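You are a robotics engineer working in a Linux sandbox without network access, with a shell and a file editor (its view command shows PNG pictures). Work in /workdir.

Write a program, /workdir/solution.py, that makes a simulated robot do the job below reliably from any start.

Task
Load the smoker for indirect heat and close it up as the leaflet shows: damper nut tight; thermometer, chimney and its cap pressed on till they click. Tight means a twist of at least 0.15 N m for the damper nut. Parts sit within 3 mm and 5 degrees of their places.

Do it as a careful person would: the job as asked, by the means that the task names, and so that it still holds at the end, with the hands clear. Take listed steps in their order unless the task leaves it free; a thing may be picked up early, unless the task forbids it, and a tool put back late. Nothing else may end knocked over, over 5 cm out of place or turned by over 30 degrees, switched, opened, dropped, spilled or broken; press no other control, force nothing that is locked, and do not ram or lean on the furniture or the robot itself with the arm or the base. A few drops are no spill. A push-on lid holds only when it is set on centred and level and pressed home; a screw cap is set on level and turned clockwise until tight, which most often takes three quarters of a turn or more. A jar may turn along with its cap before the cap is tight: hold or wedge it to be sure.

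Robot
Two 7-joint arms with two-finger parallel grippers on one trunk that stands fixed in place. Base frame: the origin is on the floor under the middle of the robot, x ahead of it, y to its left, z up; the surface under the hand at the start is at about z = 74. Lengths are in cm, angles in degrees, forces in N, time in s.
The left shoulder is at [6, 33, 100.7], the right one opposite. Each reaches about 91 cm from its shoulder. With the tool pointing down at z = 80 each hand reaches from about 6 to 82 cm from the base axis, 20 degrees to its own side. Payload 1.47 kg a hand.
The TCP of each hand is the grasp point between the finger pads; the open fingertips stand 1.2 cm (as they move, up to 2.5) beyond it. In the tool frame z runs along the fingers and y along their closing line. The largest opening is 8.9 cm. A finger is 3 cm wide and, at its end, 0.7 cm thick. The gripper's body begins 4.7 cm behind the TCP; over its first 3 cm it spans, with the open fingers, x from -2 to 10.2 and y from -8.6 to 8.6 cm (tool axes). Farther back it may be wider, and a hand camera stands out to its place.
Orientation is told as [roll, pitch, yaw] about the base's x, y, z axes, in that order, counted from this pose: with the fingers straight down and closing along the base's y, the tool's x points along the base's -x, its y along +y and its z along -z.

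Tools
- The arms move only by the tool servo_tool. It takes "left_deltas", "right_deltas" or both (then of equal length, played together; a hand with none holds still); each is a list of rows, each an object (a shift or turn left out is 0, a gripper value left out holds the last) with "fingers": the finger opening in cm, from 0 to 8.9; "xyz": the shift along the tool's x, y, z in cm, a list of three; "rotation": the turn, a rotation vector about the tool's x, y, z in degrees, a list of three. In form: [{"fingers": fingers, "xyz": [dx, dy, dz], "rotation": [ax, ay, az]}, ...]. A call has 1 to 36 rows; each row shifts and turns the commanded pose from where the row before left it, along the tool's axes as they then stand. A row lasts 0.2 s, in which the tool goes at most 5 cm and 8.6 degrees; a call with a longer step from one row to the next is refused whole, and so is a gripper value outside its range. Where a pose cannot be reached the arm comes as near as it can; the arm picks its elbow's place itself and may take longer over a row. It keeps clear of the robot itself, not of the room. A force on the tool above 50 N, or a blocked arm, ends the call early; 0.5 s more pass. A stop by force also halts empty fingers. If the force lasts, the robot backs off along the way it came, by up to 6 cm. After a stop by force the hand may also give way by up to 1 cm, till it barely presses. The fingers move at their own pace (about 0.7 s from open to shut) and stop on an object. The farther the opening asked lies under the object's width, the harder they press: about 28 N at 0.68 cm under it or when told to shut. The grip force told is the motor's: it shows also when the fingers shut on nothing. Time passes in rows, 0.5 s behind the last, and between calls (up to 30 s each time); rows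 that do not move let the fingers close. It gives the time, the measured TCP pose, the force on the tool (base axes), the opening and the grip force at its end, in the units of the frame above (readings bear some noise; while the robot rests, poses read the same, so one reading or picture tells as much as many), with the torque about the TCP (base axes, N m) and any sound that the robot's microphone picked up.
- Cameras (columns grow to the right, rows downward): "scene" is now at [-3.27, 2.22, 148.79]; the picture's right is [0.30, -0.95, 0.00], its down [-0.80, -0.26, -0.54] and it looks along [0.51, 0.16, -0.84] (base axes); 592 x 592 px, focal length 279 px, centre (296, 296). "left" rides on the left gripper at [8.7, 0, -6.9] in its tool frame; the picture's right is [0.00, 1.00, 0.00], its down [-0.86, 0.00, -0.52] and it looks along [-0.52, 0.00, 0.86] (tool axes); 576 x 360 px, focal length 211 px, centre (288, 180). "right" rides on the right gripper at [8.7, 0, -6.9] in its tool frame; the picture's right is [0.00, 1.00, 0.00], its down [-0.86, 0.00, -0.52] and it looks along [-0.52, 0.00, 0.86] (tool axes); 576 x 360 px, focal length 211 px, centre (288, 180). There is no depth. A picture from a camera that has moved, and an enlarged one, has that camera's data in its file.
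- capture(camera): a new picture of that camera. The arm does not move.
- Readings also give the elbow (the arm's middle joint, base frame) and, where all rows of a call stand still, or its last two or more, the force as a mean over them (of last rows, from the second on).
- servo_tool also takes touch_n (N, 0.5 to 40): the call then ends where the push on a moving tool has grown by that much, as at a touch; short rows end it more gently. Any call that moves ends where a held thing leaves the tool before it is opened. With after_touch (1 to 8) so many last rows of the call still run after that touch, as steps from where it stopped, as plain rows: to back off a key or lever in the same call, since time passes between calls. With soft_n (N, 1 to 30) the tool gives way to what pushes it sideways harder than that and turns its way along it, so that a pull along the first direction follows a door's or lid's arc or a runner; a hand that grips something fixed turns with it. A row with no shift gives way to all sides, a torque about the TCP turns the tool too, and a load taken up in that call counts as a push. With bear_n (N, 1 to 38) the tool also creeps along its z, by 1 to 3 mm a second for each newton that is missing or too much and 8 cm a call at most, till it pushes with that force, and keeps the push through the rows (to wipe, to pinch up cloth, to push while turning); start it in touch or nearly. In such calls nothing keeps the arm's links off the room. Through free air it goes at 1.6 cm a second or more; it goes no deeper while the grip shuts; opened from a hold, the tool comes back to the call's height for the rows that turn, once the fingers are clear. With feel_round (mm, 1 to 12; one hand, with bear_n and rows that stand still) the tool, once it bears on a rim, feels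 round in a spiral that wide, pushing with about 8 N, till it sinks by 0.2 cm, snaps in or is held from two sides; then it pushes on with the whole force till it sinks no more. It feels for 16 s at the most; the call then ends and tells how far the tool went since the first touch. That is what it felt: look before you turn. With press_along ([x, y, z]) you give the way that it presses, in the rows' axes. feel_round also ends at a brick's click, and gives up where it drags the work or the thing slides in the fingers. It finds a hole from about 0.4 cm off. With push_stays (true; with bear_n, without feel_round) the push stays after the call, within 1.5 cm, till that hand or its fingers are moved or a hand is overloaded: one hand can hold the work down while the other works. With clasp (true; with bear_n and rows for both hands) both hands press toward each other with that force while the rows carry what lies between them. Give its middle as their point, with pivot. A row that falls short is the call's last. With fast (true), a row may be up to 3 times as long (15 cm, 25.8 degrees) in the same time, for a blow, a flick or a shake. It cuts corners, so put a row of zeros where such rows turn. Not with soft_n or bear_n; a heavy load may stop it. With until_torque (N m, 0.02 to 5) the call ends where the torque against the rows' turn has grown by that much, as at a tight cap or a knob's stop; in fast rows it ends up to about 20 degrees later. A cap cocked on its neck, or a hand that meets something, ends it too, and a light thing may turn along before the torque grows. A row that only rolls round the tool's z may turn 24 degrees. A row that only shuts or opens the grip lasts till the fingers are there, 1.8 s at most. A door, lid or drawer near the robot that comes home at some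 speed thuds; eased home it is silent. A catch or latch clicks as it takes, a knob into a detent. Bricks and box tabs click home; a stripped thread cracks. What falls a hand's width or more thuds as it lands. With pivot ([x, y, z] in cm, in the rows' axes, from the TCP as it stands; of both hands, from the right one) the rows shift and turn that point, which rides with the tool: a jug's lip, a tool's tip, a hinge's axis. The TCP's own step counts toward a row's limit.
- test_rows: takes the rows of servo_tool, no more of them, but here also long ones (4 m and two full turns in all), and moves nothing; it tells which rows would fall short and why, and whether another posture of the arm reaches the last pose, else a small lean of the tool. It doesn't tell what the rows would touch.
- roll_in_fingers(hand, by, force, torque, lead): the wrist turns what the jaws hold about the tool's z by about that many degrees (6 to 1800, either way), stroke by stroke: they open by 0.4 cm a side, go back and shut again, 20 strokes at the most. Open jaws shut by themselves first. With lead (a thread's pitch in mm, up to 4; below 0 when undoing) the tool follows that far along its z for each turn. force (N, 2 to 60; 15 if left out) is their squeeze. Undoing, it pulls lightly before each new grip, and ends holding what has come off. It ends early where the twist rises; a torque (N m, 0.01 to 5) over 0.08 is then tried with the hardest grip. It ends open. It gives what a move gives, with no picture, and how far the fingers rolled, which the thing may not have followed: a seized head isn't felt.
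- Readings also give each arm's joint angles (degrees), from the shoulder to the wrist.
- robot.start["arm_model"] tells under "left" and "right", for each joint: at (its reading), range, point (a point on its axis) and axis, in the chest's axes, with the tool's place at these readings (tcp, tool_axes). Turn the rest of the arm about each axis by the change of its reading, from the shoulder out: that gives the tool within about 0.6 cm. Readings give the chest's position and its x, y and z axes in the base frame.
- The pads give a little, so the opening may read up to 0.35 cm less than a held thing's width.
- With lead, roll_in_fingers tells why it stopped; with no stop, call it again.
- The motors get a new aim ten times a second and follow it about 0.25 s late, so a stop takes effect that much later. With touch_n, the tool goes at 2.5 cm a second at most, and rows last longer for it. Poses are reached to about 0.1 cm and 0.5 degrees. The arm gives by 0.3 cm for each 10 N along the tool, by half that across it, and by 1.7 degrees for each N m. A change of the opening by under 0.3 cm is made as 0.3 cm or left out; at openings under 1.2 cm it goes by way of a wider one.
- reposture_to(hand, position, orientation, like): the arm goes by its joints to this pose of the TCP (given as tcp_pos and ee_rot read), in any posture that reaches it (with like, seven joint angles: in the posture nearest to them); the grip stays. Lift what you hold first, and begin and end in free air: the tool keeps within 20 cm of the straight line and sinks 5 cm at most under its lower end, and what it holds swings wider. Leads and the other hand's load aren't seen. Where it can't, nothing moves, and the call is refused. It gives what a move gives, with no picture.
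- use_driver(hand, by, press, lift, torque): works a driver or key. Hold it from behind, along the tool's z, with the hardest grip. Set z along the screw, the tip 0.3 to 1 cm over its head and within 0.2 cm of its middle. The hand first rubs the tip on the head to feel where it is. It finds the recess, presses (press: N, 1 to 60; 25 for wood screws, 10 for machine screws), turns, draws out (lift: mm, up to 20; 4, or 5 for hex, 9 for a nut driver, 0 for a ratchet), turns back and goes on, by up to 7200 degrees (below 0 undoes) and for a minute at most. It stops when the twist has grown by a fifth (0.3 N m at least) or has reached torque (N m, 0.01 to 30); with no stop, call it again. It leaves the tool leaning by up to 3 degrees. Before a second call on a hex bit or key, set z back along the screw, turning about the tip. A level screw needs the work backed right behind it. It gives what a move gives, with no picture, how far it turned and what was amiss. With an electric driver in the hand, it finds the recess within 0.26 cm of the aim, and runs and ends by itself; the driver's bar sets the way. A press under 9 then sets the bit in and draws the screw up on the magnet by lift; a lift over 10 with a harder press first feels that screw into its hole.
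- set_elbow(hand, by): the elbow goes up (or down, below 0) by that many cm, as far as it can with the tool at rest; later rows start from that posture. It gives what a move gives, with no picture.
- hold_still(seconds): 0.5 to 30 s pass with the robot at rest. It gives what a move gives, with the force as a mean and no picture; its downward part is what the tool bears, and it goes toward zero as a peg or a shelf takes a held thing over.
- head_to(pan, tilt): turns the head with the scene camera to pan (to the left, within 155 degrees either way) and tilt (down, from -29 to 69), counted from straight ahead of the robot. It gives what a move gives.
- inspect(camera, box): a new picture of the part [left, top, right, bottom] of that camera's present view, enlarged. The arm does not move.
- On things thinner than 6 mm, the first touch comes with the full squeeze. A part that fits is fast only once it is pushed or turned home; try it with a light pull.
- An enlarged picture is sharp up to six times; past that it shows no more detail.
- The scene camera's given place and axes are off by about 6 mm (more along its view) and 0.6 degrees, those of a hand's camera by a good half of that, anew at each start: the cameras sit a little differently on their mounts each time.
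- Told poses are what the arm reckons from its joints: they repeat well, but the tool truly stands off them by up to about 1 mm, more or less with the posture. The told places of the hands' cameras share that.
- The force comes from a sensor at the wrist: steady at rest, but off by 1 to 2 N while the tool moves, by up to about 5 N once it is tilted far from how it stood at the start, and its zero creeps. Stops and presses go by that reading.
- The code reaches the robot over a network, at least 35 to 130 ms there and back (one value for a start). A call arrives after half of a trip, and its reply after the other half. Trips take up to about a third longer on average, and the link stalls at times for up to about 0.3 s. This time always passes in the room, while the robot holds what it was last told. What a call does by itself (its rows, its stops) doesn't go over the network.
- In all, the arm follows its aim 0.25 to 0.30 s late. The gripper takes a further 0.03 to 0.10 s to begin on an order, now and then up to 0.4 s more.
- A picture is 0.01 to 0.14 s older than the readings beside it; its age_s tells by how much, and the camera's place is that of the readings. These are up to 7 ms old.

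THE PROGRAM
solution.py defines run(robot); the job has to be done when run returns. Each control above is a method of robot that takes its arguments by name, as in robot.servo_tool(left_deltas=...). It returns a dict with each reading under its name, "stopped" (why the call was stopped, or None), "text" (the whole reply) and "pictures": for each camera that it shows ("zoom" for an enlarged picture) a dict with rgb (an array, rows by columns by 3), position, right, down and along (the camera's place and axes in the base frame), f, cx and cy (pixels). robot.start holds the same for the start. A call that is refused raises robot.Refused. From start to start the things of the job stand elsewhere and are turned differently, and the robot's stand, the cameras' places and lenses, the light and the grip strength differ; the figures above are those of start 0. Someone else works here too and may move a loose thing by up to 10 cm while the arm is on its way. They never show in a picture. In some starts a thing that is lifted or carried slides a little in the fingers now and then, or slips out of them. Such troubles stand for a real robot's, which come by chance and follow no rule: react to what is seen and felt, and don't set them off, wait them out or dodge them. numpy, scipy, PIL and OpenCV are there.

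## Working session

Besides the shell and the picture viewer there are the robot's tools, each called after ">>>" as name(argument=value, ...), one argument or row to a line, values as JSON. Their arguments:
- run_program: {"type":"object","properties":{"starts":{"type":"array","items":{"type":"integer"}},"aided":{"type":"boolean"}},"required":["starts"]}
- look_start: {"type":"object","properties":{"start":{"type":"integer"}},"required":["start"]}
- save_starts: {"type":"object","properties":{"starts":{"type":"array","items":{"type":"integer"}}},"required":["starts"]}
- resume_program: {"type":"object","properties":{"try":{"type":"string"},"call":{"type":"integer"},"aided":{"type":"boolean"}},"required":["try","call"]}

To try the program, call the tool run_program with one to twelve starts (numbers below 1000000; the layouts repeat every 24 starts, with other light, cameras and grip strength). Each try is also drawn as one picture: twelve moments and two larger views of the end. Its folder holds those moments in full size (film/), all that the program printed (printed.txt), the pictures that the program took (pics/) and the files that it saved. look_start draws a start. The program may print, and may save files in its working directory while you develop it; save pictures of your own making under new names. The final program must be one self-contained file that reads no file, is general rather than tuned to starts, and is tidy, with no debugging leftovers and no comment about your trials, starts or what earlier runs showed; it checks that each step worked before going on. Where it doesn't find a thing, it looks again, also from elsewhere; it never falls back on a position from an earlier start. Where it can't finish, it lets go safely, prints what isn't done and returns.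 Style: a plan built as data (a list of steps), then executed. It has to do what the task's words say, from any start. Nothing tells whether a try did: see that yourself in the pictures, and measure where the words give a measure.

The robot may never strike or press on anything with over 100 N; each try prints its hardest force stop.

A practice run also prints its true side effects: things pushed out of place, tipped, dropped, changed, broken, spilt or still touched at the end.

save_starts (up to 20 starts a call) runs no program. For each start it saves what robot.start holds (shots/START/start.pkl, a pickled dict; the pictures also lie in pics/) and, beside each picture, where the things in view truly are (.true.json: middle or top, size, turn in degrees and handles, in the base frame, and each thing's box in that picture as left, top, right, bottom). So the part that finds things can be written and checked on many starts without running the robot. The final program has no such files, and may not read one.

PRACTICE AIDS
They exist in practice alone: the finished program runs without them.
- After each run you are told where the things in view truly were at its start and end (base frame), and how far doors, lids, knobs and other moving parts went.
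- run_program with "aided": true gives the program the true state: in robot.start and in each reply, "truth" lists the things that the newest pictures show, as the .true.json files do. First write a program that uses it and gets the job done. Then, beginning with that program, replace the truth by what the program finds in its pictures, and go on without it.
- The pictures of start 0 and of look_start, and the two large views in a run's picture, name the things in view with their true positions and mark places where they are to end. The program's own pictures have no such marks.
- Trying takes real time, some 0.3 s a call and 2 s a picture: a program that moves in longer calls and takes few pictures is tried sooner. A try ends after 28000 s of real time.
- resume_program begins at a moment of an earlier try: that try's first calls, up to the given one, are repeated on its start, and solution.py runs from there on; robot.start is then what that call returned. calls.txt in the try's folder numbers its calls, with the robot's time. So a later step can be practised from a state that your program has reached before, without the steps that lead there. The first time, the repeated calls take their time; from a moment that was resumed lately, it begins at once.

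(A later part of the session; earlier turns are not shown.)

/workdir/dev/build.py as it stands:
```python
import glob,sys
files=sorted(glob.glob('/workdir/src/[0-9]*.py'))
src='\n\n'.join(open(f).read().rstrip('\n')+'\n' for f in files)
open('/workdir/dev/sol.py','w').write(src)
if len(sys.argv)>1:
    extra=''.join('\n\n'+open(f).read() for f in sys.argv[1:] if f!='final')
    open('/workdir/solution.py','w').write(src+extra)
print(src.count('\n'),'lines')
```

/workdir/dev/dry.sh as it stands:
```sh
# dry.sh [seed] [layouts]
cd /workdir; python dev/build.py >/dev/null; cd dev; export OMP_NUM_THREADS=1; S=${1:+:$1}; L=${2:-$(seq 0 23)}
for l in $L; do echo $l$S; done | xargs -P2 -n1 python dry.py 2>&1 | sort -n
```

```bash
cd /workdir; cat src/80_job.py
```

```text
# --------------------------------------------------------------------------------------------- job

ATTEMPTS = 6                      # at any one step
PATIENCE = 3000                   # seconds, after which no step is taken again
TOLERANCE = np.array([0.3, 5])    # how far and by what angle a part may be off its place


class Job:
    """Works through a plan. A step is taken again if it suffers a setback, or if its part has left its place."""

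    def __init__(self, robot, plan):
        self.plan = plan
        self.scene = Scene(robot, [FIREBOX, BOARD] + [step.part for step in plan if isinstance(step, Put)])
        self.handler = Handler(self.scene)
        self.done = {}            # the thing that each finished step has dealt with
        self.tries = Counter()    # since a step was last finished
        self.begun = set()
        self.shaken = False       # whether a fall may have shifted what is in place

    @property
    def left(self):
        return [step for step in self.plan if step not in self.done]

    def worth_trying(self, step):
        return self.tries[step] < ATTEMPTS and (step not in self.begun or self.scene.readings["time_s"] < PATIENCE)

    def work(self):
        while self.left and self.worth_trying(self.left[0]):
            self.attempt(self.left[0])
            self.done = {step: part for step, part in self.done.items() if not part or part.base}

    def attempt(self, step):
        self.tries[step] += 1
        self.begun.add(step)
        try:
            self.empty_hands()
            for arm in self.scene.arms:
                if self.tries[step] > 1 and arm.awkward:
                    self.scene.park(arm)
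            if self.tries[step] % 3 == 0:
                self.scene.survey()
            self.done[step] = step.perform(self)
            del self.tries[step]
            if self.shaken and not self.the(LID).base:
                self.review()
        except Exception as setback:
            self.shaken |= isinstance(setback, Lost)
            print(f"Trying to {step}: {setback}.")

    def review(self):
        """Looks whether a fall has left some other part out of its place."""
        scene, self.shaken = self.scene, False
        views = scene.look_round(self.the(FIREBOX).middle, 15, 3)
        for step, part in self.done.items():
            if isinstance(step, Put) and not scene.covered(part) and scene.shows(views, part):
                part.views = ()
                if not scene.refit(part, views, IN_PLACE, gain=0.15) and not step.fit.entry:
                    scene.look_for(part)
                elif not step.sits_well(self, part, 1.2 if part.kind is BRIQUETTE else 0.9):
                    part.base = None

    def empty_hands(self):
        for arm in self.scene.arms:
            if arm.load:
                self.handler.lay_down(arm)

    def retire(self):
        """Lets go of whatever is held and takes the hands clear."""
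        with suppress(Setback):
            self.empty_hands()
        for arm in self.scene.arms:
            with suppress(Setback):
                self.scene.park(arm)

    def the(self, kind):
        return self.scene.find([thing for thing in self.scene.inventory if thing.kind is kind])[0]

    def loose(self, kind):
        return self.scene.find([thing for thing in self.scene.inventory if thing.kind is kind and not thing.base])

    def next_up(self, kind):
        """The loose parts of a kind that may be taken: not those that lie at a place, and strays in the firebox first."""
        puts, parts = [step for step in self.left if isinstance(step, Put) and step.part is kind], self.loose(kind)
        parts = [part for part in parts if not any(put.accepts(self, part) for put in puts)] or parts
        return [part for part in parts if part.middle[2] > TABLE + 3 and lies_over(part.middle, self.the(FIREBOX))] or parts

    def make_room(self, cost, urgent):
        """Draws the open firebox to where a cost is clearly less. Tells whether it did.

        Sliding shifts what lies in it, so once it has been settled that is done only if it is urgent.
        """
        settled = any(isinstance(step, Settle) for step in self.done)
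        return not self.the(LID).base and (urgent or not settled) and self.handler.make_room(self.the(FIREBOX), cost)

    @contextmanager
    def at_turn_of(self, part):
        """Has the model, for the time being, as it will be when a loose part's turn has come. Gives the step for it."""
        scene, box = self.scene, self.the(FIREBOX)
        loose = [thing for thing in scene.things if not thing.base]
        puts = [step for step in self.left if isinstance(step, Put)]
        turn_index = [put.part for put in puts].index(part.kind)
        with ExitStack() as changes:
            changes.enter_context(scene.supposing(box, self.handler.berth(box)))
            for put in puts[:turn_index]:
                for thing in [thing for thing in loose if thing.kind is put.part][:1]:
                    loose.remove(thing)
                    changes.enter_context(scene.supposing(thing, put.goal(self)))
            yield puts[turn_index]

    def reopen(self):
        """Takes the lid off again, so that what has got behind the smoker can be fetched."""
        if self.the(LID).base and self.handler.stage(self.the(LID)):
            self.done = {step: part for step, part in self.done.items() if not isinstance(step, (Fetch, Settle))}


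class Survey:
    def __str__(self):
        return "find the parts"

    def perform(self, job):
        for _ in range(3):
            if job.scene.things != job.scene.inventory:
                job.scene.survey()


@dataclass(frozen=True, eq=False)
class Put:
    part: Kind
    onto: Kind
    place: tuple                  # of the part's origin, in the frame of what it goes onto
    fit: Fit = Fit()

    def __str__(self):
        return f"put the {self.part.name} in its place"

    def goal(self, job):
        return job.the(self.onto).pose @ frame(*self.place)

    def goals(self, job):
        """The goal, and the poses in which the part may be let go over it when the fingers find no room."""
        goal, pivot, angle = self.goal(job), frame(*self.part.shape.middle), self.part.may_tip
        leans = [turn(**{axis: sign * angle}) for axis, sign in product("xy", BOTH) if angle]
        return [goal] + [goal @ pivot @ lean @ inverse(pivot) for lean in leans]

    def perform(self, job):
        scene, base = job.scene, job.the(self.onto)
        if job.tries[self] > 1 or not base.views:
            scene.examine(base)
        for part in job.loose(self.part):
            if self.accepts(job, part):
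                return self.verify(job, part, scene.look_round(part.middle, self.part.shape.radius + 2, 1))
        transfer = self.prepare(job)
        arm, part, clicks = transfer.arm, transfer.part, scene.clicks
        with job.handler.holding(transfer):
            Landing(job.handler, transfer, base, self.fit).land()
            job.handler.let_go(arm)
        part.fast, part.sided = self.fit.pin and scene.clicks > clicks, False
        return self.verify(job, part, [arm.look_at(part)])

    def prepare(self, job):
        """A transfer of a part to the place. If there is no good one, the firebox or the part is shifted first."""
        handler = job.handler
        for _ in range(5):
            parts = job.next_up(self.part)
            if self.part not in (BRIQUETTE, STICK) or job.tries[self] > 1:
                job.scene.examine(parts[0])
            transfer = handler.choose(parts, self.goals(job), self.fit.max_tilt)
            part = transfer.part if transfer else parts[0]
            tight = not transfer or transfer.cost > TIGHT and self.part is not BRIQUETTE
            if tight and job.make_room(lambda: self.access(job, part), not transfer and job.tries[self] > 1):
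                continue
            if (not transfer or handler.mishaps(transfer)) and (self.stage(job, part) or handler.extricate(part)):
                continue
            if transfer:
                return transfer
            break
        if job.tries[self] > 1 and handler.access(part) > TIGHT:
            job.reopen()
        raise Setback(f"there is no way to grip the {self.part.name}")

    def access(self, job, part):
        """What it costs to get at a part and at its place; more if no one grip will do for both."""
        handler, goals, max_tilt = job.handler, self.goals(job), self.fit.max_tilt
        return (handler.access(part) + min(handler.access(part, goal, max_tilt) for goal in goals)
                + TIGHT * (not handler.options([part], goals, max_tilt)))

    def stage(self, job, part):
        """Moves a part to where it lies handy for its place. Tells whether there was a way."""
        goals, others = self.goals(job), job.scene.besides(part)
        return job.handler.stage(part, lambda trial: transfers(job.scene.arms, trial, goals, [*others, trial], self.fit.max_tilt))

    def seat(self, job, part):
        return nearest_turn(part.kind, self.goal(job), part.pose)

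    def offset(self, job, part):
        """How far and by what angle a part is off its place."""
        seat = self.seat(job, part)
        return np.array([length(apply(seat, part.kind.shape.middle) - part.middle), gap(seat, part.pose)[1]])

    def sits_well(self, job, part, share=1.0):
        """Whether a part lies within a share of the tolerance of its place."""
        return np.all(self.offset(job, part) <= share * TOLERANCE)

    def accepts(self, job, part):
        """Whether a part lies so near its place that there is no use in setting it in again."""
        share = 2.5 if part.kind in (BRIQUETTE, BASKET, PAN) else np.interp(job.tries[self], (2, 3, 4), (0.75, 1, 2.5))
        return not part.sided and self.sits_well(job, part, share)

    def measure(self, job, part, views):
        """Finds out how a part lies that has been left in its place, from more sides if there is a doubt."""
        scene, seat = job.scene, self.seat(job, part)
        level = slide(seat, part.pose, part.kind.shape.middle) @ seat
        scene.relocate(part, nearest_turn(part.kind, level, self.goal(job)))
        part.views = ()
        scene.refit(part, views, IN_PLACE, 0.5, gain=0 if part.kind.may_drop else 0.1)
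        if part.kind is BRIQUETTE or part.support < SURE or not self.sits_well(job, part, 0.6):
            loose = part.stack[1:]
            views += scene.look_round(part.middle, part.kind.shape.radius + 2, 2, [11] * (len(loose) > 1))
            for thing in loose:
                thing.views = ()
                scene.refit(thing, views, IN_PLACE, 0.6)
            if not scene.refit(part, views, ANY_WAY, gain=0.1):
                scene.look_for(part)
                raise Setback(f"the {part.kind.name} is not in its place")
        print(f"The {part.kind.name} is {{:.2f}} cm and {{:.1f}} degrees off its place.".format(*self.offset(job, part)))

    def verify(self, job, part, views):
        """Makes sure that a part sits in its place. A briquette is slid there; another part has to be set in again."""
        part.base = job.the(self.onto)
        try:
            self.measure(job, part, views)
            for share in (0.6, 0.7, 0.8, 0.9, 1, 1):
                if part.kind is BRIQUETTE and not self.sits_well(job, part, share):
                    with suppress(OutOfReach):
                        self.measure(job, part, [job.handler.drag(part, self.seat(job, part)).look_at(part)])
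            if not (part.fast or self.accepts(job, part)):
                raise Setback(f"the {part.kind.name} is off its place")
        except Setback:
            part.base = None
            raise
        return part


@dataclass(frozen=True, eq=False)
class Centre:
    """Slides a part that has some play to the middle of its place."""
    put: Put

    def __str__(self):
        return f"centre the {self.put.part.name}"

    def perform(self, job):
        part = job.the(self.put.part)
        if not part.views:
            job.scene.examine(part)
        for share in (0.6, 0.7, 0.8):
            if not self.put.sits_well(job, part, share):
                motion = slide(part.pose, self.put.seat(job, part), part.kind.shape.middle)
                with suppress(OutOfReach):
                    job.handler.shove(part, part.kind.holds[0], motion)
        if not self.put.sits_well(job, part) and job.tries[self] < 3:
            raise Setback(f"the {part.kind.name} is off its place")
        return part


@dataclass(frozen=True, eq=False)
class Fetch:
    """Sees to it, ahead of a part's turn, that there will be a good way to the part and to its place."""
    part: Kind

    def __str__(self):
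        return f"bring the {self.part.name} within reach"

    def barred(self, job, part):
        with job.at_turn_of(part):
            return job.handler.access(part) > TIGHT

    def place_cost(self, job, part):
        with job.at_turn_of(part) as put:
            return job.handler.access(part, put.goal(job), put.fit.max_tilt)

    def perform(self, job):
        handler = job.handler
        for part in [thing for thing in job.scene.things if thing.kind is self.part and not thing.base]:
            if self.place_cost(job, part) > TIGHT:
                job.make_room(lambda: self.place_cost(job, part), False)
            if self.barred(job, part):
                job.scene.examine(part)
                job.make_room(lambda: handler.access(part), job.tries[self] > 1 and handler.access(part) >= TOUCH_ONLY)
            if self.barred(job, part) and not self.stage(job, part) and handler.extricate(part):
                self.stage(job, part)
            if self.barred(job, part) and job.tries[self] < 3:
                raise Setback("the smoker still bars the way to it")

    def stage(self, job, part):
        def handy(trial):
            with job.scene.supposing(part, trial.pose):
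                return not self.barred(job, part)
        return job.handler.stage(part, handy)


class Settle:
    """Slides the firebox back toward where it stood, if it has been drawn far from there."""

    def __str__(self):
        return "push the firebox back"

    def perform(self, job):
        box = job.the(FIREBOX)
        for near in (0.35, 0.4, 0.45):
            if gap(box.pose, job.handler.berth(box))[0] < near:
                return None
            job.handler.slide_firebox(box, job.handler.berth(box))
        raise Setback("it does not slide")


@dataclass(frozen=True, eq=False)
class Tighten:
    part: Kind
    torque: float                 # N m
    lead: float                   # mm

    def __str__(self):
        return f"tighten the {self.part.name}"

    def perform(self, job):
        nut = job.the(self.part)
        upright = self.part.holds[0]._replace(depths=(0.3,), pitches=(0,))
        arm = job.handler.grip_in_place(nut, upright, lambda arm, poses: np.abs(arm.heading(poses)[1] - 130) / 40)
        try:
            arm.servo([{"rotation": [0, 0, 10]}] * 9 + [{}], bear_n=4)
            for _ in range(4):
                reply = arm.call("roll_in_fingers", hand=arm.name, by=1080, force=15, torque=self.torque, lead=self.lead)
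                if "torque asked for" in str(reply["stopped"]):
                    return nut
        finally:
            nut.base.views = ()
            job.handler.let_go(arm)
        raise Setback(f"the {self.part.name} does not get tight")


@dataclass(frozen=True, eq=False)
class TryOn:
    """Tells a tube's like ends apart: the catch in the one that belongs on top keeps the cap from going right in."""
    part: Kind
    cap: Put
    deepest: float                # how far the cap goes into that end

    def __str__(self):
        return f"stand the {self.part.name} the right way up"

    def perform(self, job):
        tube, transfer, clicks = job.the(self.part), self.cap.prepare(job), job.scene.clicks
        with job.handler.holding(transfer):
            Landing(job.handler, transfer, tube.base, self.cap.fit).land()
            if job.scene.clicks > clicks:
                transfer.part.fast = True
                job.handler.let_go(transfer.arm)
                return tube
            depth = self.gauge(transfer.arm)
            job.handler.put_back(transfer)
        print(f"The {self.cap.part.name} goes {depth:.2f} cm into the {self.part.name}.")
        if depth > self.deepest:
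            tube.pose, tube.base, tube.sided = tube.pose @ self.part.flips[1], None, True
            raise Setback("it is upside down")
        return tube

    def gauge(self, arm):
        """Sets the cap in hand by turns on the rim and into the tube, till the heights repeat. Returns their difference."""
        inside, heights = arm.pose, [arm.pose[2, 3]]
        on_rim = raised(min((inside @ frame(y=1.8 * side) for side in BOTH), key=lambda pose: pose[0, 3]), self.deepest)
        for spot in [on_rim, inside] * 3:
            arm.move(raised(arm.pose, on_rim[2, 3] + 0.8 - arm.pose[2, 3]), step=0.7)
            arm.align(raised(spot, arm.pose[2, 3] - spot[2, 3]))
            if not arm.feel_to(raised(spot, -0.6), 2.5, 0.08):
                break
            heights.append(arm.pose[2, 3])
            if len(heights) > 2 and abs(heights[-1] - heights[-3]) < 0.035:
                depth = abs(heights[-2] - (heights[-1] + heights[-3]) / 2)
                if abs(depth - self.deepest) < 0.2:
                    return depth
        raise Setback(f"the {self.cap.part.name} does not sit steadily on it")


@dataclass(frozen=True, eq=False)
class Press:
    part: Kind

    def __str__(self):
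        return f"press the {self.part.name} home"

    def perform(self, job):
        part = job.the(self.part)
        if not part.fast:
            clicks, part.base.views = job.scene.clicks, ()
            topmost = max((thing for thing in job.scene.things if length((thing.middle - part.middle)[:2]) < 1),
                          key=lambda thing: thing.middle[2])
            with job.handler.touching(topmost, topmost.kind.straddle) as arm:
                for force in (16, 26, 36):
                    if job.scene.clicks == clicks:
                        arm.bear_down(force)
            if job.scene.clicks == clicks:
                raise Setback(f"the {self.part.name} did not click")
            part.fast = True
        return part


CELLS = ((-2.62, 5.03), (-2.62, -5.03), (-2.62, 0), (2.62, 0), (2.62, 5.03), (2.62, -5.03))
FITTINGS = DAMPER, NUT, THERMOMETER, PIPE, CAP
DEEP = Fit(6.9, slack=1.5)
SET_BASKET = Put(BASKET, FIREBOX, (-7.2, 0, 2.9), DEEP)
SET_PAN = Put(PAN, FIREBOX, (7.2, 0, 2.9), DEEP)
SET_CAP = Put(CAP, LID, (8.8, 4, 6.2 + PIPE_LENGTH - 0.96), Fit(1.0, pin=True))
PLAN = [
    Survey(),
    SET_BASKET,
    Centre(SET_BASKET),
    *(Put(BRIQUETTE, BASKET, (x, y, 0.4), Fit(1.7)) for x, y in CELLS),
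    *map(Fetch, (STICK, PAN, BAFFLE, CUP, GRATE, MEAT, LID, *FITTINGS)),
    Settle(),
    Centre(SET_BASKET),
    *(Put(STICK, BASKET, (x, 0, 3.2), Fit(slack=1.2)) for x in (-2.62, 2.62)),
    SET_PAN,
    Centre(SET_PAN),
    Put(BAFFLE, FIREBOX, (0, 0, 2.9), DEEP),
    Put(CUP, FIREBOX, (16.33, 0, 4.25), Fit(2.35, detour=(0.5, 0))),
    Put(GRATE, FIREBOX, (0, 0, 9.8), Fit(2.5)),
    Put(MEAT, FIREBOX, (7.2, 0, 10.27)),
    *map(Fetch, FITTINGS),
    Settle(),
    Put(LID, FIREBOX, (0, 0, 11.5), Fit(0.8)),
    Put(DAMPER, LID, (-7.5, 0, 6.2), Fit(2.1, pin=True)),
    Put(NUT, LID, (-7.5, 0, 7.45), Fit(0.85, pin=True)),
    Tighten(NUT, torque=0.22, lead=1),
    Put(THERMOMETER, LID, (6.6, -4.2, 7), Fit(1.2, pin=True)),
    Press(THERMOMETER),
    Put(PIPE, LID, (8.8, 4, 6.2), Fit(1.3, pin=True, max_tilt=50)),
    TryOn(PIPE, SET_CAP, deepest=0.83),
    Press(PIPE),
    SET_CAP,
    Press(CAP),
]


def run(robot):
    job = Job(robot, PLAN)
    try:
        job.work()
    finally:
        job.retire()
        for task in dict.fromkeys(map(str, job.left)):
            print(f"Not done: {task}.")
```

```bash
cd /workdir/dev; time sh dry.sh "" "4 7 16 19"; cat hook.py | head -80; cat e1.py
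```

```text
4 42s rows 5702 STAGE@12 stick l c4.3 t22/20; SLIDE [-12.9   0. ] at 12; SLIDE [ 8.6 -0. ] at 21; STAGE@43 pipe l c4.9 t23/67 tip180 
7 41s rows 5858 STAGE@12 stick l c3.0 t30/30; SLIDE [-8.6  0. ] at 12; SLIDE [4.3 0. ] at 21; reach fireb o2.05 t10; STAGE@39 nut r c5.0 t5/45; reach therm o0.0 t10; pipe l c9.0 t27/67 tip180; STAGE@43 pipe l c9.0 t27/67 tip180; reach cap o0.0 t10 
16 47s rows 5087 STAGE@16 baffl l c0.2 t0/0; STAGE@16 stick l c1.7 d0.1 t0/0; SLIDE [-4.3  0. ] at 16 
19 38s rows 5264 SLIDE [-8.6  0. ] at 12; SLIDE [4.3 0. ] at 21; cup l c7.5 d0.2 t15/15; STAGE@28 cup l c7.5 t15/15; cup l c9.0 d1.6 t23/22; STAGE@41 therm r c2.4 t4/45; reach therm o0.0 t10; reach pipe o2.5 t20; reach cap o0.0 t20; Trying to put the grease cup in its place: there is no way for the left arm. 
# ---- dev hook (never in the final file)
import sys, pickle, time, traceback, os
np.set_printoptions(precision=2,suppress=True,linewidth=200)
NAMES={'smoker firebox':FIREBOX,'charcoal basket':BASKET,'charcoal briquette':BRIQUETTE,'hickory stick':STICK,'heat baffle':BAFFLE,'drip pan':PAN,'cooking grate':GRATE,'peppered brisket piece':MEAT,'smoker lid':LID,'vent damper':DAMPER,'grease cup':CUP,'damper nut':NUT,'lid thermometer':THERMOMETER,'chimney pipe':PIPE,'chimney cap':CAP,'fittings board':BOARD}
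class Dev: n=0; v=0; job=None; truth=None; depth=0; t=0
LAST={}
def watch():
    held=[a.load.kind for a in Dev.job.arms if a.load] if Dev.job else []
    for x in Dev.truth:
        k=NAMES.get(x['name']); c=np.array(x['centre']); old=LAST.setdefault(x['name'],[]); most={BRIQUETTE:6,STICK:2}.get(k,1)
        if not k: continue
        d=[length(c-o) for o in old]
        if k in held or Dev.job and any(t.kind is k and t.base and length(t.middle-c)<1.5 for t in Dev.job.things) and len(old)==most==1 and min(d)>3: LAST[x['name']]=[]
        elif len(old)<most and min(d,default=9)>1: old.append(c)
        elif d and min(d)>0.35:
            seen=[np.array(y['centre']) for y in Dev.truth if y['name']==x['name']]
            i=min(range(len(old)),key=lambda i:d[i]+99*any(length(old[i]-q)<.35 for q in seen))
            print(f"  TRUTH moved {x['name']} {old[i]} -> {c} tilt {x['tilt']} call {Dev.n}"); old[i]=c
class Spy:
    def __init__(s,r): s._r=r; s.start=r.start; s.Refused=r.Refused
    def __getattr__(s,name):
        f=getattr(s._r,name)
        def g(**k):
            r=f(**k); Dev.n+=1; Dev.t=r.get('time_s',Dev.t)
            if r.get('truth'):
                Dev.truth=r['truth']; watch()
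            if r.get('heard') and name in('test_rows','capture','inspect'): print('HEARD in',name,r['heard'],Dev.n)
            if name=='test_rows':
                if 'short' in r['text']: print('   test:',r['text'][:260])
            elif name not in('capture','inspect'):
                h=k.get('hand') or ('left' if 'left_deltas' in k else 'right'); rows=k.get(h+'_deltas',[])
                opt={a:(np.round(b,2).tolist() if a=='press_along' else b) for a,b in k.items() if not a.endswith('deltas') and a not in('hand','press_along')}
                ex=[l for l in r['text'].split('\n') if not l.startswith(('left_','right_','chest','head','time_s','stopped','stops so','truth')) and 'joints allow' not in l]
                st=(r['stopped'] or '').replace('the force on the tool changed by as much as was asked; the commanded pose now lies on the row\'s line, as far along as the tool got','TOUCH').replace('stopped in ','')
                print(f"   c{Dev.n} {Dev.t:.0f}s {h[0]} {name if name!='servo_tool' else len(rows)} {opt or ''} p{r[h+'_tcp_pos']} r{r[h+'_ee_rot']} F{r[h+'_contact_force']} T{r[h+'_ft_torque']} w{r[h+'_grip_width']} g{r[h+'_gripper_force']} J{np.round(r[h+'_joint angles']).astype(int).tolist()} e{r[h+'_elbow'][2]:.0f} {st} {ex or ''}".replace(', ',','))
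            return r
        return g
_View=View.__init__
def vinit(s,picture,camera,opening):
    _View(s,picture,camera,opening); Dev.v+=1; s.id=Dev.v; s.path=os.path.abspath(f'v{Dev.v:03d}.pkl')
    j=Dev.job; hand=[a.name for a in j.arms if a.camera is camera][0]
    pickle.dump(dict(picture={k:(cv2.imencode('.png',v)[1] if k=='rgb' else v) for k,v in picture.items()},hand=hand,shift=camera.shift,offset=camera.offset,opening=opening,things=[(t.kind.name,t.pose) for t in j.things],truth=Dev.truth,call=Dev.n),open(f'v{Dev.v:03d}.pkl','wb'))
View.__init__=vinit
def truth_of(t):
    c=[x for x in Dev.truth or [] if NAMES.get(x['name']) is t.kind]
    if not c: return ''
    x=min(c,key=lambda x:length(np.array(x['centre'])-t.middle)); m=t.middle-([0,0,1.25] if t.kind is FIREBOX else 0)
    return f" | truth d{m-np.array(x['centre'])} yaw {x['yaw']} tilt {x['tilt']}"
_fit=fit
def fit(things,views,*a,**k):
    if Dev.depth or len(things)!=1 or not views: return _fit(things,views,*a,**k)
    t=things[0]; m0=t.middle; p0=t.pose; _fit(things,views,*a,**k)
    print(f"  fit v{','.join(str(v.id) for v in views)} {t.kind.name} sup {t.support:.2f} at{t.middle} yaw {yaw_of(t.pose):.1f} tilt {tilt_of(t.pose):.1f} d{t.middle-m0} r{motion_of(t.pose@inverse(p0))[3:].round(1)}{truth_of(t)}")
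    with open('fits.pkl','ab') as f: pickle.dump(([v.id for v in views],t.kind.name,p0,t.pose,t.support),f)
def quiet(name,after):
    f=globals()[name]
    def g(*a,**k):
        Dev.depth+=1; t0=time.process_time()
        try: r=f(*a,**k)
        finally: Dev.depth-=1
        after(r,a,time.process_time()-t0); return r
    globals()[name]=g
def tell(t): return f"{t.kind.name} {t.middle} yaw {yaw_of(t.pose):.0f} tilt {tilt_of(t.pose):.0f} sup {t.support:.2f}"
quiet('search',lambda r,a,dt:print(f'  search {len(a[0])} least {a[-1]} {dt:.1f}s:','; '.join(tell(t) for t in r)))
quiet('hunt',lambda r,a,dt:print(f'  hunt v{[v.id for v in a[1]]} {dt:.1f}s:','; '.join(tell(t) for t in sorted(r,key=lambda t:-t.support)[:6])))
def pf(r,a,dt):
    print(f'  freely v{[v.id for v in a[1]]} {dt:.1f}s',tell(a[0]),truth_of(a[0]))
    with open('fits.pkl','ab') as f: pickle.dump(([v.id for v in a[1]],a[0].kind.name,a[0].pose,a[0].pose,a[0].support),f)
quiet('pose_freely',pf)
_choose=Handler.choose
def choose(s,parts,goals,mt):
    t0=time.process_time(); r=_choose(s,parts,goals,mt); part=r.part if r else parts[0]
    print(f'  choose {time.process_time()-t0:.1f}s',tell(part),r and f"{r.arm.name} cost {r.cost:.2f} open {r.opening:.1f} drop {r.drop:.2f} tilts {tilt_of(part.pose@r.grip@DOWN):.0f}/{tilt_of(r.goal@r.carry@DOWN):.0f}/{tilt_of(r.goal):.0f} tip{apply(r.grip,[0,0,fingertip(r.hold.width)])} to {r.goal[:3,3]}"); return r
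_check=Handler.check_load
def check(s,arm,view):
    t=arm.load; m=t.kind.shape.middle; p0=arm.load_pose; Dev.depth+=1; b=support_of(t,visible_edges(t,[view],s.scene.things))
    try: _check(s,arm,view)
    finally: Dev.depth-=1
    c=[x for x in Dev.truth or [] if NAMES.get(x['name']) is t.kind]; tr=''
    if c:
ATTEMPTS=4
real	1m28.903s
user	2m43.685s
sys	0m5.242s
```

```bash
cd /workdir/dev; cp -r ../src snap/src_c17; echo "" > e0.py; python build.py hook.py e0.py; sed -n 80,140p hook.py; grep -n "^ATTEMPTS" ../solution.py
```

```text
2740 lines
    if c:
        x=min(c,key=lambda x:length(np.array(x['centre'])-t.middle)); tr=f" | true{apply(inverse(view.tool),x['centre'])} tilt {x['tilt']} (est {tilt_of(t.pose):.0f})"
    print(f"  load v{view.id} {t.kind.name} at{apply(arm.load_pose,m)} s{b:.2f} {f'SLID d{apply(arm.load_pose,m)-apply(p0,m)} r{motion_of(arm.load_pose@inverse(p0))[3:].round(1)}' if p0 is not arm.load_pose else ''}{tr}")
Handler.check_load=check
_slide=Handler.slide_firebox
def slide_firebox(s,b,g): print('SLIDE firebox',(g-b.pose)[:2,3]); return _slide(s,b,g)
Handler.slide_firebox=slide_firebox
Handler.choose=choose
_refit=Scene.refit
def refit(s,t,views,*a,**k):
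    m0=t.middle; Dev.depth+=1
    try: r=_refit(s,t,views,*a,**k)
    finally: Dev.depth-=1
    print(f"  refit v{','.join(str(v.id) for v in views)} {t.kind.name} {'' if r else 'GONE '}s{t.support:.2f} n{len(t.views)} at{t.middle} yaw {yaw_of(t.pose):.1f} tilt {tilt_of(t.pose):.1f} d{t.middle-m0}{truth_of(t)}"); return r
Scene.refit=refit
_init=Job.__init__
def init(s,*a): _init(s,*a); Dev.job=s.scene; Dev.J=s
Job.__init__=init
def state(job):
    I=job.scene.inventory
    return dict(things=[(t.kind.name,t.pose,t.support,I.index(t.base) if t.base else None,t.found,[getattr(v,'path',None) for v in t.views]) for t in I],cams=[(a.camera.shift,a.camera.offset,a.camera.certainty) for a in job.scene.arms],done={PLAN.index(s):I.index(t) if t else None for s,t in job.done.items()},home=[I.index(t) for t in I if t.fast],sided=[I.index(t) for t in I if t.sided],lane=[t.pose for t in job.handler.lane],call=Dev.n,v=Dev.v)
_attempt=Job.attempt
def attempt(s,step):
    i=PLAN.index(step); n=s.tries[step]+1
    print(f'== step {i} {step} call {Dev.n} t {Dev.t} real {time.time()-Dev.t0:.0f}'); pickle.dump(state(s),open(f"state{i}{'' if n==1 else '_%d'%n}.pkl",'wb'))
    return _attempt(s,step)
Job.attempt=attempt
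for _c in (Survey,Put,Centre,Fetch,Settle,Tighten,TryOn,Press):
    def _w(f):
        def g(*a):
            try: return f(*a)
            except Setback: raise
            except Exception: traceback.print_exc(file=sys.stdout); raise
        return g
    _c.perform=_w(_c.perform)
_verify=Put.measure
def verify(step,s,part,*a,**k):
    try: return _verify(step,s,part,*a,**k)
    finally:
        c=[x for x in Dev.truth or [] if NAMES.get(x['name']) is part.kind]; b=[x for x in Dev.truth or [] if NAMES.get(x['name']) is step.onto]
        if c and b:
            x=min(c,key=lambda x:length(np.array(x['centre'])-part.middle)); B=[t for t in s.scene.inventory if t.kind is step.onto][0]
            P=nearest_turn(B.kind,frame(*b[0]['centre'][:2],b[0]['foot_top_z'][0],b[0]['yaw']),B.pose)@frame(-B.kind.shape.middle[0])
            d=apply(inverse(P),x['centre'])-step.place-[0,0,x['size'][2]/2]
            print(f"  TRUE offset {part.kind.name} {d} yaw {(x['yaw']-b[0]['yaw']+45)%90-45:.0f} tilt {x['tilt']}")
Put.measure=verify
def restore(robot,path):
    st=pickle.load(open(path,'rb'))
    s0=pickle.load(open(os.path.dirname(path)+'/start0.pkl','rb')); pickle.dump(s0,open('start0.pkl','wb'))
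    now=robot._r.hold_still(seconds=.5); robot.start={**s0,**{k:v for k,v in now.items() if k!='pictures'}}
    job=Job(robot,PLAN); sc=job.scene; I=sc.inventory; seen={}
    for a,c in zip(sc.arms,st['cams']): a.camera.shift,a.camera.offset,a.camera.certainty=c
    def view(p):
        if p not in seen:
            d=pickle.load(open(p,'rb')); d['picture']['rgb']=cv2.imdecode(d['picture']['rgb'],1); v=seen[p]=View.__new__(View); _View(v,d['picture'],sc.arms[d['hand']=='right'].camera,d['opening']); v.id=-int(p[-7:-4]); v.path=p
        return seen[p]
    for t,x in zip(I,st['things']): t.pose,t.support,t.base,t.found,t.views=x[1],x[2],None if x[3] is None else I[x[3]],x[4],[view(p) for p in x[5]]
    job.done={PLAN[i]:None if j is None else I[j] for i,j in st['done'].items()}; [setattr(I[j],a,True) for a,k in(('fast','home'),('sided','sided')) for j in st.get(k,[])]; job.handler.lane=[Thing(FIREBOX,p) for p in st.get('lane',[])]
    Dev.n=st['call']+1; return job
_run=run
def run(robot):
2291:ATTEMPTS = 6                      # at any one step
```

>>> run_program(
  starts=[100,115,112,121],
  aided=false,
)

```text
start 100: the program ran to its end; ended at 2067 s after 1389 calls; force stops 0; side effects: none; picture: runs/037_start100/film.png
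truly, at the start (base frame, cm): smoker firebox middle [58.3, 12.3, 80.1], turned -1.0 degrees; charcoal basket middle [28.1, 45.2, 77.0], turned 14.0 degrees; charcoal briquette middle [24.3, 31.9, 75.4], turned -74.0 degrees; charcoal briquette middle [25.2, 22.7, 75.4], turned -107.0 degrees; charcoal briquette middle [41.2, -8.9, 75.4], turned 94.0 degrees; charcoal briquette middle [32.9, 31.6, 75.4], turned -99.0 degrees; charcoal briquette middle [26.0, 13.0, 75.4], turned -63.0 degrees; charcoal briquette middle [59.6, 28.1, 75.4], turned -3.0 degrees; hickory stick middle [24.8, 3.1, 75.2], turned -9.0 degrees; hickory stick middle [37.1, 9.3, 75.2], turned -19.0 degrees; heat baffle middle [31.8, -10.7, 77.2], turned 0.0 degrees; drip pan middle [28.1, -32.3, 76.1], turned 0.0 degrees; cooking grate middle [45.3, -26.8, 75.9], turned -90.0 degrees; peppered brisket piece middle [24.9, -14.1, 76.0], turned 11.0 degrees; smoker lid middle [46.0, 38.8, 79.2], turned -90.0 degrees; vent damper middle [51.4, -7.3, 74.4], turned 130.0 degrees
truly, at the end (base frame, cm): smoker firebox middle [53.8, 12.1, 80.1], turned -2.0 degrees; charcoal basket middle [43.9, 12.4, 79.9], turned -1.0 degrees; charcoal briquette middle [46.5, 17.4, 78.7], turned -91.0 degrees; charcoal briquette middle [46.4, 12.5, 78.7], turned -91.0 degrees; charcoal briquette middle [41.3, 12.3, 78.7], turned 90.0 degrees; charcoal briquette middle [41.2, 7.4, 78.7], turned 180.0 degrees; charcoal briquette middle [41.3, 17.3, 78.7], turned -91.0 degrees; charcoal briquette middle [46.4, 7.3, 78.7], turned -1.0 degrees; hickory stick middle [46.5, 12.3, 81.3], turned -1.0 degrees; hickory stick middle [41.1, 12.4, 81.3], turned -4.0 degrees; heat baffle middle [50.9, 12.0, 80.1], turned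 2.0 degrees; drip pan middle [58.3, 12.0, 79.0], turned 178.0 degrees; cooking grate middle [45.3, -26.8, 75.9], turned -90.0 degrees; peppered brisket piece middle [24.9, -14.1, 76.0], turned 11.0 degrees; smoker lid middle [46.0, 38.8, 79.2], turned -90.0 degrees; vent damper middle [51.4, -7.3, 74.4], turned 130.0 degrees

start 115: the program ran to its end; ended at 2024 s after 1278 calls; force stops 0; side effects: none; picture: runs/037_start115/film.png
truly, at the start (base frame, cm): smoker firebox middle [63.7, 0.9, 80.1], turned -7.0 degrees; charcoal basket middle [31.9, 39.3, 77.0], turned -8.0 degrees; charcoal briquette middle [29.2, 23.4, 75.4], turned 29.0 degrees; charcoal briquette middle [28.3, 15.2, 75.4], turned -68.0 degrees; charcoal briquette middle [41.3, 1.5, 75.4], turned -75.0 degrees; charcoal briquette middle [37.3, 26.3, 75.4], turned -179.0 degrees; charcoal briquette middle [36.3, 19.6, 75.4], turned -79.0 degrees; charcoal briquette middle [36.6, 11.7, 75.4], turned -101.0 degrees; hickory stick middle [28.6, 0.6, 75.2], turned -14.0 degrees; hickory stick middle [35.5, 2.1, 75.2], turned 2.0 degrees; heat baffle middle [36.2, -14.9, 77.2], turned -1.0 degrees; drip pan middle [32.7, -33.8, 76.1], turned 9.0 degrees; cooking grate middle [50.4, -28.0, 75.9], turned 88.0 degrees; peppered brisket piece middle [28.9, -14.8, 76.0], turned 174.0 degrees; smoker lid middle [51.0, 33.8, 79.2], turned -90.0 degrees; vent damper middle [79.0, -32.5, 74.4], turned 36.0 degrees
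truly, at the end (base frame, cm): smoker firebox middle [59.6, 1.1, 80.1], turned -6.0 degrees; charcoal basket middle [50.1, 2.1, 79.9], turned -6.0 degrees; charcoal briquette middle [47.5, 2.2, 78.7], turned -6.0 degrees; charcoal briquette middle [46.9, -2.8, 78.7], turned -95.0 degrees; charcoal briquette middle [52.2, -3.1, 78.7], turned 175.0 degrees; charcoal briquette middle [53.3, 6.8, 78.7], turned -97.0 degrees; charcoal briquette middle [52.8, 1.8, 78.7], turned 173.0 degrees; charcoal briquette middle [48.0, 7.4, 78.7], turned -96.0 degrees; hickory stick middle [47.6, 2.2, 81.3], turned -6.0 degrees; hickory stick middle [52.8, 1.9, 81.3], turned -6.0 degrees; heat baffle middle [56.9, 0.7, 80.1], turned -4.0 degrees; drip pan middle [64.4, 0.7, 79.0], turned 174.0 degrees; cooking grate middle [50.4, -28.0, 75.9], turned 88.0 degrees; peppered brisket piece middle [28.9, -14.8, 76.0], turned 174.0 degrees; smoker lid middle [51.0, 33.8, 79.2], turned -90.0 degrees; vent damper middle [79.0, -32.5, 74.4], turned 36.0 degrees

start 112: the program ran to its end; ended at 1829 s after 1101 calls; force stops 0; side effects: none; picture: runs/037_start112/film.png
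truly, at the start (base frame, cm): smoker firebox middle [52.6, 15.2, 80.1], turned -86.0 degrees; charcoal basket middle [33.6, 55.5, 77.0], turned -175.0 degrees; charcoal briquette middle [30.4, 43.1, 75.4], turned -91.0 degrees; charcoal briquette middle [27.6, 32.5, 75.4], turned -92.0 degrees; charcoal briquette middle [29.0, 26.2, 75.4], turned -106.0 degrees; charcoal briquette middle [39.6, 40.8, 75.4], turned -97.0 degrees; charcoal briquette middle [36.6, 33.7, 75.4], turned -63.0 degrees; charcoal briquette middle [37.1, 26.5, 75.4], turned -90.0 degrees; hickory stick middle [28.8, 16.9, 75.2], turned -11.0 degrees; hickory stick middle [35.8, 18.1, 75.2], turned 17.0 degrees; heat baffle middle [38.2, 0.2, 77.2], turned 2.0 degrees; drip pan middle [34.0, -18.5, 76.1], turned -5.0 degrees; cooking grate middle [50.7, -17.4, 75.9], turned -90.0 degrees; peppered brisket piece middle [28.7, 3.4, 76.0], turned 13.0 degrees; smoker lid middle [54.7, 49.4, 79.2], turned -96.0 degrees; vent damper middle [68.8, 7.4, 74.4], turned -102.0 degrees
truly, at the end (base frame, cm): smoker firebox middle [48.4, 16.0, 80.1], turned -89.0 degrees; smoker lid middle [48.3, 18.3, 90.7], turned -89.0 degrees; vent damper middle [48.2, 25.8, 92.1], turned -89.0 degrees; grease cup middle [48.7, 2.0, 80.4], turned 37.0 degrees; damper nut middle [48.1, 25.8, 93.3], turned 111.0 degrees; lid thermometer middle [44.2, 11.6, 93.5], turned 147.0 degrees; chimney pipe middle [52.4, 9.6, 94.3], turned -95.0 degrees; chimney cap middle [52.4, 9.6, 97.8], turned -55.0 degrees; white lead middle [50.0, -54.7, 74.3]; black lead middle [50.0, -42.5, 74.3]

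start 121: the program ran to its end; ended at 1795 s after 1124 calls; force stops 0; side effects: none; picture: runs/037_start121/film.png
truly, at the start (base frame, cm): smoker firebox middle [55.7, 14.7, 80.1], turned -91.0 degrees; charcoal basket middle [36.4, 57.9, 77.0], turned 17.0 degrees; charcoal briquette middle [37.3, 41.4, 75.4], turned -106.0 degrees; charcoal briquette middle [61.6, 42.9, 75.4], turned 35.0 degrees; charcoal briquette middle [33.4, 26.3, 75.4], turned 100.0 degrees; charcoal briquette middle [53.1, 43.9, 75.4], turned 36.0 degrees; charcoal briquette middle [33.2, 33.5, 75.4], turned -176.0 degrees; charcoal briquette middle [40.5, 25.8, 75.4], turned -82.0 degrees; hickory stick middle [34.8, 14.4, 75.2], turned -16.0 degrees; hickory stick middle [41.4, 16.3, 75.2], turned 7.0 degrees; heat baffle middle [42.3, 0.2, 77.2], turned 0.0 degrees; drip pan middle [36.5, -21.4, 76.1], turned 3.0 degrees; cooking grate middle [55.7, -16.6, 75.9], turned -90.0 degrees; peppered brisket piece middle [35.1, -1.0, 76.0], turned 1.0 degrees; smoker lid middle [60.1, 62.1, 79.2], turned -3.0 degrees; vent damper middle [70.9, 2.9, 74.4], turned -75.0 degrees
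truly, at the end (base frame, cm): smoker firebox middle [51.4, 14.8, 80.1], turned -91.0 degrees; smoker lid middle [51.6, 17.2, 90.7], turned -91.0 degrees; vent damper middle [51.7, 24.8, 92.1], turned -91.0 degrees; grease cup middle [51.2, 0.9, 80.4], turned -52.0 degrees; damper nut middle [51.7, 24.7, 93.3], turned 18.0 degrees; lid thermometer middle [47.3, 10.7, 93.5], turned 48.0 degrees; chimney pipe middle [55.4, 8.4, 94.3], turned -105.0 degrees; chimney cap middle [55.4, 8.4, 97.9], turned -64.0 degrees
```

```bash
cd /workdir; for s in 100 115 112 121; do echo "#### $s"; grep -v "^  \|^== step" runs/037_start$s/printed.txt | cut -c1-200; done
```

```text
#### 100
#### 115
#### 112
#### 121
```

```bash
cd /workdir; for s in 100 115; do echo "#### $s"; awk '/== step 28/{f=1} f' runs/037_start$s/printed.txt | grep -v "^   c\|   test" | cut -c1-260 | head -90; done
```

```text
#### 100
#### 115
```

```bash
cd /workdir; ls runs/037_start100 | grep -v "^v\|^state"; head -c 1500 runs/037_start100/printed.txt; cat dev/sm.sh dev/part.sh; sed -n 140,170p dev/hook.py
```

```text
calls.txt
film
film.png
fits.pkl
log.txt
pics
printed.txt
solution.py
start0.pkl
# sm.sh RUN : summary of the steps of all starts of a run
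for d in /workdir/runs/$1; do echo "#### $(basename $d)"; python - $d/log.txt <<'PY'
import sys,re
out=[];cur=''
for l in open(sys.argv[1]):
    l=l.rstrip()
    if l.startswith('== step'):
        m=re.match(r'== step (\d+) (\w+) (?:the )?(.*?)(?: in its place| within reach| home)? call (\d+)',l); out.append(f"|{m[1]} {'' if m[2]=='put' else m[2]+' '}{m[3].split()[-1][:5]} c{m[4]}")
    elif 'TRUE offset' in l:
        m=re.search(r'\[(.*)\] yaw (\S+) tilt (\S+)',l); v=[round(10*float(x)) for x in m[1].split()]; out.append(f"T{v[0]},{v[1]},{v[2]}/{m[2]}"+(f"/t{m[3]}" if float(m[3])>1.5 else ''))
    elif 'degrees off' in l: m=re.search(r'([\d.]+) (?:mm|cm) and ([\d.]+)',l); out.append(f"e{float(m[1])*(10 if ' cm ' in l else 1):.1f}/{float(m[2]):.0f}")
    elif 'SLID' in l: out.append('SLID')
    elif 'TRUTH moved' in l:
        c=l.split()[-1]; m=re.search(r'moved (.*?) \[(.*?)\] -> \[(.*?)\] tilt (\S+)',l); a,b=([float(x) for x in m[k].split()] for k in (2,3))
        if 'firebox' in l: cur=c
        if 'firebox' in l or c!=cur: out.append(f"<{m[1].split()[-1][:5]} {','.join('%.1f'%(y-x) for x,y in zip(a,b))}"+(f" t{m[4]}" if float(m[4]) else '')+f" c{c}>")
    elif not l.startswith(' ') or l.startswith('  File'): out.append('' if l.startswith('Not done') and any('Not done' in o for o in out) else '\n   !'+l[:170]+'\n')
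print(re.sub(r'\n\s*\n','\n',' '.join(out)))
PY
done
# part.sh RUN FROMCALL TOCALL [width]: compact log between two calls
awk -v a=$2 -v b=$3 '{ if (match($0,/^   c[0-9]+ /)) c=substr($0,5,RLENGTH-5)+0; if (c>=a && c<=b) print }' /workdir/runs/$1/log.txt | sed -E 's/ [TJ]\[[^]]*\]//g; s/ e1[0-9][0-9] / /; s/ +/ /g; s/row ([0-9]+) \((left|right) hand\)/row \1/' | cut -c1-${4:-190}
def run(robot):
    sys.stdout=open('log.txt','w',buffering=1); Dev.t0=time.time(); robot=Spy(robot)
    if 'arm_model' in robot.start: pickle.dump({k:({h:{a:b for a,b in p.items() if a!='rgb'} for h,p in v.items()} if k=='pictures' else v) for k,v in robot.start.items()},open('start0.pkl','wb'))
    try: globals().get('experiment',_run)(robot)
    except Exception: traceback.print_exc(file=sys.stdout)
    print('END calls',Dev.n,'t',Dev.t,'real',round(time.time()-Dev.t0))
```

```bash
cd /workdir; sh dev/sm.sh "037_start*"; tail -qn1 runs/037_start*/log.txt
```

```text
#### 037_start100
|0 find parts c0 |1 baske c44 e0.9/0 |2 centre baske c82 |3 briqu c82 SLID 
   !Trying to put the briquette in its place: the briquette has slid too far in the fingers.
 |3 briqu c109 e2.0/1 e0.7/0 |4 briqu c177 
   !Trying to put the briquette in its place: the briquette is not where it was.
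 |4 briqu c195 
   !Trying to put the briquette in its place: there is no way to grip the briquette.
 |4 briqu c210 SLID e3.9/4 e1.2/0 |5 briqu c311 e2.1/1 e2.3/4 e2.3/4 |6 briqu c383 SLID e2.6/4 e2.0/0 |7 briqu c436 SLID e2.1/2 e2.9/5 e2.5/6 e2.3/5 e2.4/4 |8 briqu c541 SLID e4.9/1 e2.8/3 e2.9/2 e2.7/2 |9 bring stick c627 |10 bring pan c627 |11 bring baffl c627 |12 bring cup c627 SLID |13 bring grate c668 |14 bring brisk c668 |15 bring lid c668 |16 bring dampe c668 |17 bring nut c668 |18 bring therm c668 |19 bring pipe c668 |20 bring cap c668 |21 push back c668 SLID |22 centre baske c685 |23 stick c723 SLID e2.6/1 
   !Trying to put the hickory stick in its place: the hickory stick is off its place.
 |23 stick c757 SLID e2.5/3 
   !Trying to put the hickory stick in its place: the hickory stick is off its place.
 |23 stick c801 e2.3/3 |24 stick c854 e2.3/1 
   !Trying to put the hickory stick in its place: the hickory stick is off its place.
 |24 stick c887 e1.3/0 |25 pan c924 e2.5/0 |26 centre pan c966 |27 baffl c997 e7.1/3 
   !Trying to put the heat baffle in its place: the heat baffle is off its place.
 |27 baffl c1050 
   !Trying to put the heat baffle in its place: the heat baffle left the fingers.
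 |27 baffl c1111 
   !Trying to put the heat baffle in its place: the heat baffle was not gripped as it should be.
 |27 baffl c1291 
   !Trying to put the heat baffle in its place: the heat baffle was not gripped as it should be.
 |27 baffl c1327 
   !Trying to put the heat baffle in its place: there is no way to grip the heat baffle.
 |27 baffl c1339 
   !Trying to put the heat baffle in its place: there is no way to grip the heat baffle.
   !Not done: put the heat baffle in its place.
   !END calls 1389 t 2066.6 real 2013

#### 037_start112
|0 find parts c0 |1 baske c33 e1.0/0 |2 centre baske c67 |3 briqu c67 e1.7/5 e1.1/0 |4 briqu c121 e0.7/0 |5 briqu c155 e4.2/3 e0.2/1 |6 briqu c207 SLID e1.9/3 e1.1/3 |7 briqu c265 e2.3/0 e0.9/1 |8 briqu c318 e0.5/3 |9 bring stick c376 |10 bring pan c376 |11 bring baffl c376 |12 bring cup c376 |13 bring grate c376 |14 bring brisk c376 |15 bring lid c376 |16 bring dampe c376 SLID |17 bring nut c426 |18 bring therm c426 |19 bring pipe c426 |20 bring cap c426 |21 push back c426 |22 centre baske c426 |23 stick c447 e1.2/1 |24 stick c473 e0.3/0 |25 pan c498 e0.3/0 |26 centre pan c533 |27 baffl c533 e0.9/0 |28 cup c579 e1.7/0 |29 grate c626 e0.4/0 |30 brisk c660 e0.6/1 |31 bring dampe c693 |32 bring nut c693 |33 bring therm c693 |34 bring pipe c693 |35 bring cap c693 |36 push back c693 |37 lid c693 e1.5/0 |38 dampe c726 
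   !Trying to put the vent damper in its place: the vent damper was not gripped as it should be.
 |38 dampe c768 e1.3/0 |39 nut c808 e1.5/0 |40 tighten nut c849 |41 therm c864 e1.4/0 |42 press therm c917 |43 pipe c928 e1.9/1 |44 stand up c980 
   !The chimney cap goes 0.76 cm into the chimney pipe.
 |45 press pipe c1031 |46 cap c1041 e0.1/0 |47 press cap c1086 
   !END calls 1101 t 1829.4 real 1943

#### 037_start115
|0 find parts c0 |1 baske c32 
   !Trying to put the charcoal basket in its place: the charcoal basket is not where it was.
 |1 baske c62 e4.2/0 |2 centre baske c108 |3 briqu c144 e2.3/1 e0.5/1 |4 briqu c196 SLID e3.6/0 e0.7/2 |5 briqu c252 e1.1/1 |6 briqu c286 e1.5/2 |7 briqu c322 SLID e1.5/1 |8 briqu c361 SLID SLID e2.7/2 e0.8/0 |9 bring stick c415 |10 bring pan c415 |11 bring baffl c415 |12 bring cup c415 SLID |13 bring grate c433 |14 bring brisk c433 |15 bring lid c433 |16 bring dampe c433 |17 bring nut c433 |18 bring therm c433 |19 bring pipe c433 |20 bring cap c433 |21 push back c433 SLID |22 centre baske c451 |23 stick c473 e1.3/0 |24 stick c500 e0.7/0 |25 pan c526 SLID e0.9/0 |26 centre pan c569 |27 baffl c569 e7.9/1 
   !Trying to put the heat baffle in its place: the heat baffle is off its place.
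 |27 baffl c627 
   !Trying to put the heat baffle in its place: the heat baffle is nowhere to be seen.
 |27 baffl c770 
   !Trying to put the heat baffle in its place: the heat baffle was not gripped as it should be.
 |27 baffl c941 
   !Trying to put the heat baffle in its place: the heat baffle is nowhere to be seen.
 |27 baffl c1035 
   !Trying to put the heat baffle in its place: the heat baffle is not where it was.
 |27 baffl c1138 
   !Trying to put the heat baffle in its place: there is no way to grip the heat baffle.
   !Not done: put the heat baffle in its place.
   !END calls 1278 t 2023.8 real 2011

#### 037_start121
|0 find parts c0 |1 baske c32 e0.6/0 |2 centre baske c64 |3 briqu c64 e2.2/0 e0.4/0 |4 briqu c115 
   !Trying to put the briquette in its place: the briquette left the fingers.
 |4 briqu c152 e0.3/1 |5 briqu c209 e1.2/3 e0.2/1 |6 briqu c264 e1.1/2 |7 briqu c297 e3.9/0 e2.3/1 e0.5/0 |8 briqu c367 e4.1/1 e1.7/1 |9 bring stick c419 |10 bring pan c419 |11 bring baffl c419 |12 bring cup c419 |13 bring grate c419 |14 bring brisk c419 |15 bring lid c419 |16 bring dampe c419 |17 bring nut c419 SLID |18 bring therm c493 |19 bring pipe c493 |20 bring cap c493 |21 push back c493 |22 centre baske c493 |23 stick c514 e2.5/0 
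   !Trying to put the hickory stick in its place: the hickory stick is off its place.
 |23 stick c548 e1.6/3 |24 stick c595 e0.6/0 |25 pan c623 SLID e1.1/0 |26 centre pan c658 |27 baffl c658 e0.6/0 |28 cup c693 e0.6/0 |29 grate c729 e0.3/0 |30 brisk c765 e0.4/0 |31 bring dampe c799 |32 bring nut c799 |33 bring therm c799 |34 bring pipe c799 |35 bring cap c799 |36 push back c799 |37 lid c799 e0.6/0 |38 dampe c830 e0.9/0 |39 nut c863 e0.4/0 |40 tighten nut c897 |41 therm c909 e0.6/0 |42 press therm c954 |43 pipe c962 e0.5/0 |44 stand up c1008 SLID 
   !The chimney cap goes 0.76 cm into the chimney pipe.
 |45 press pipe c1060 |46 cap c1071 SLID e1.1/0 |47 press cap c1113 
   !END calls 1124 t 1795.0 real 1891

END calls 1389 t 2066.6 real 2013
END calls 1101 t 1829.4 real 1943
END calls 1278 t 2023.8 real 2011
END calls 1124 t 1795.0 real 1891
```

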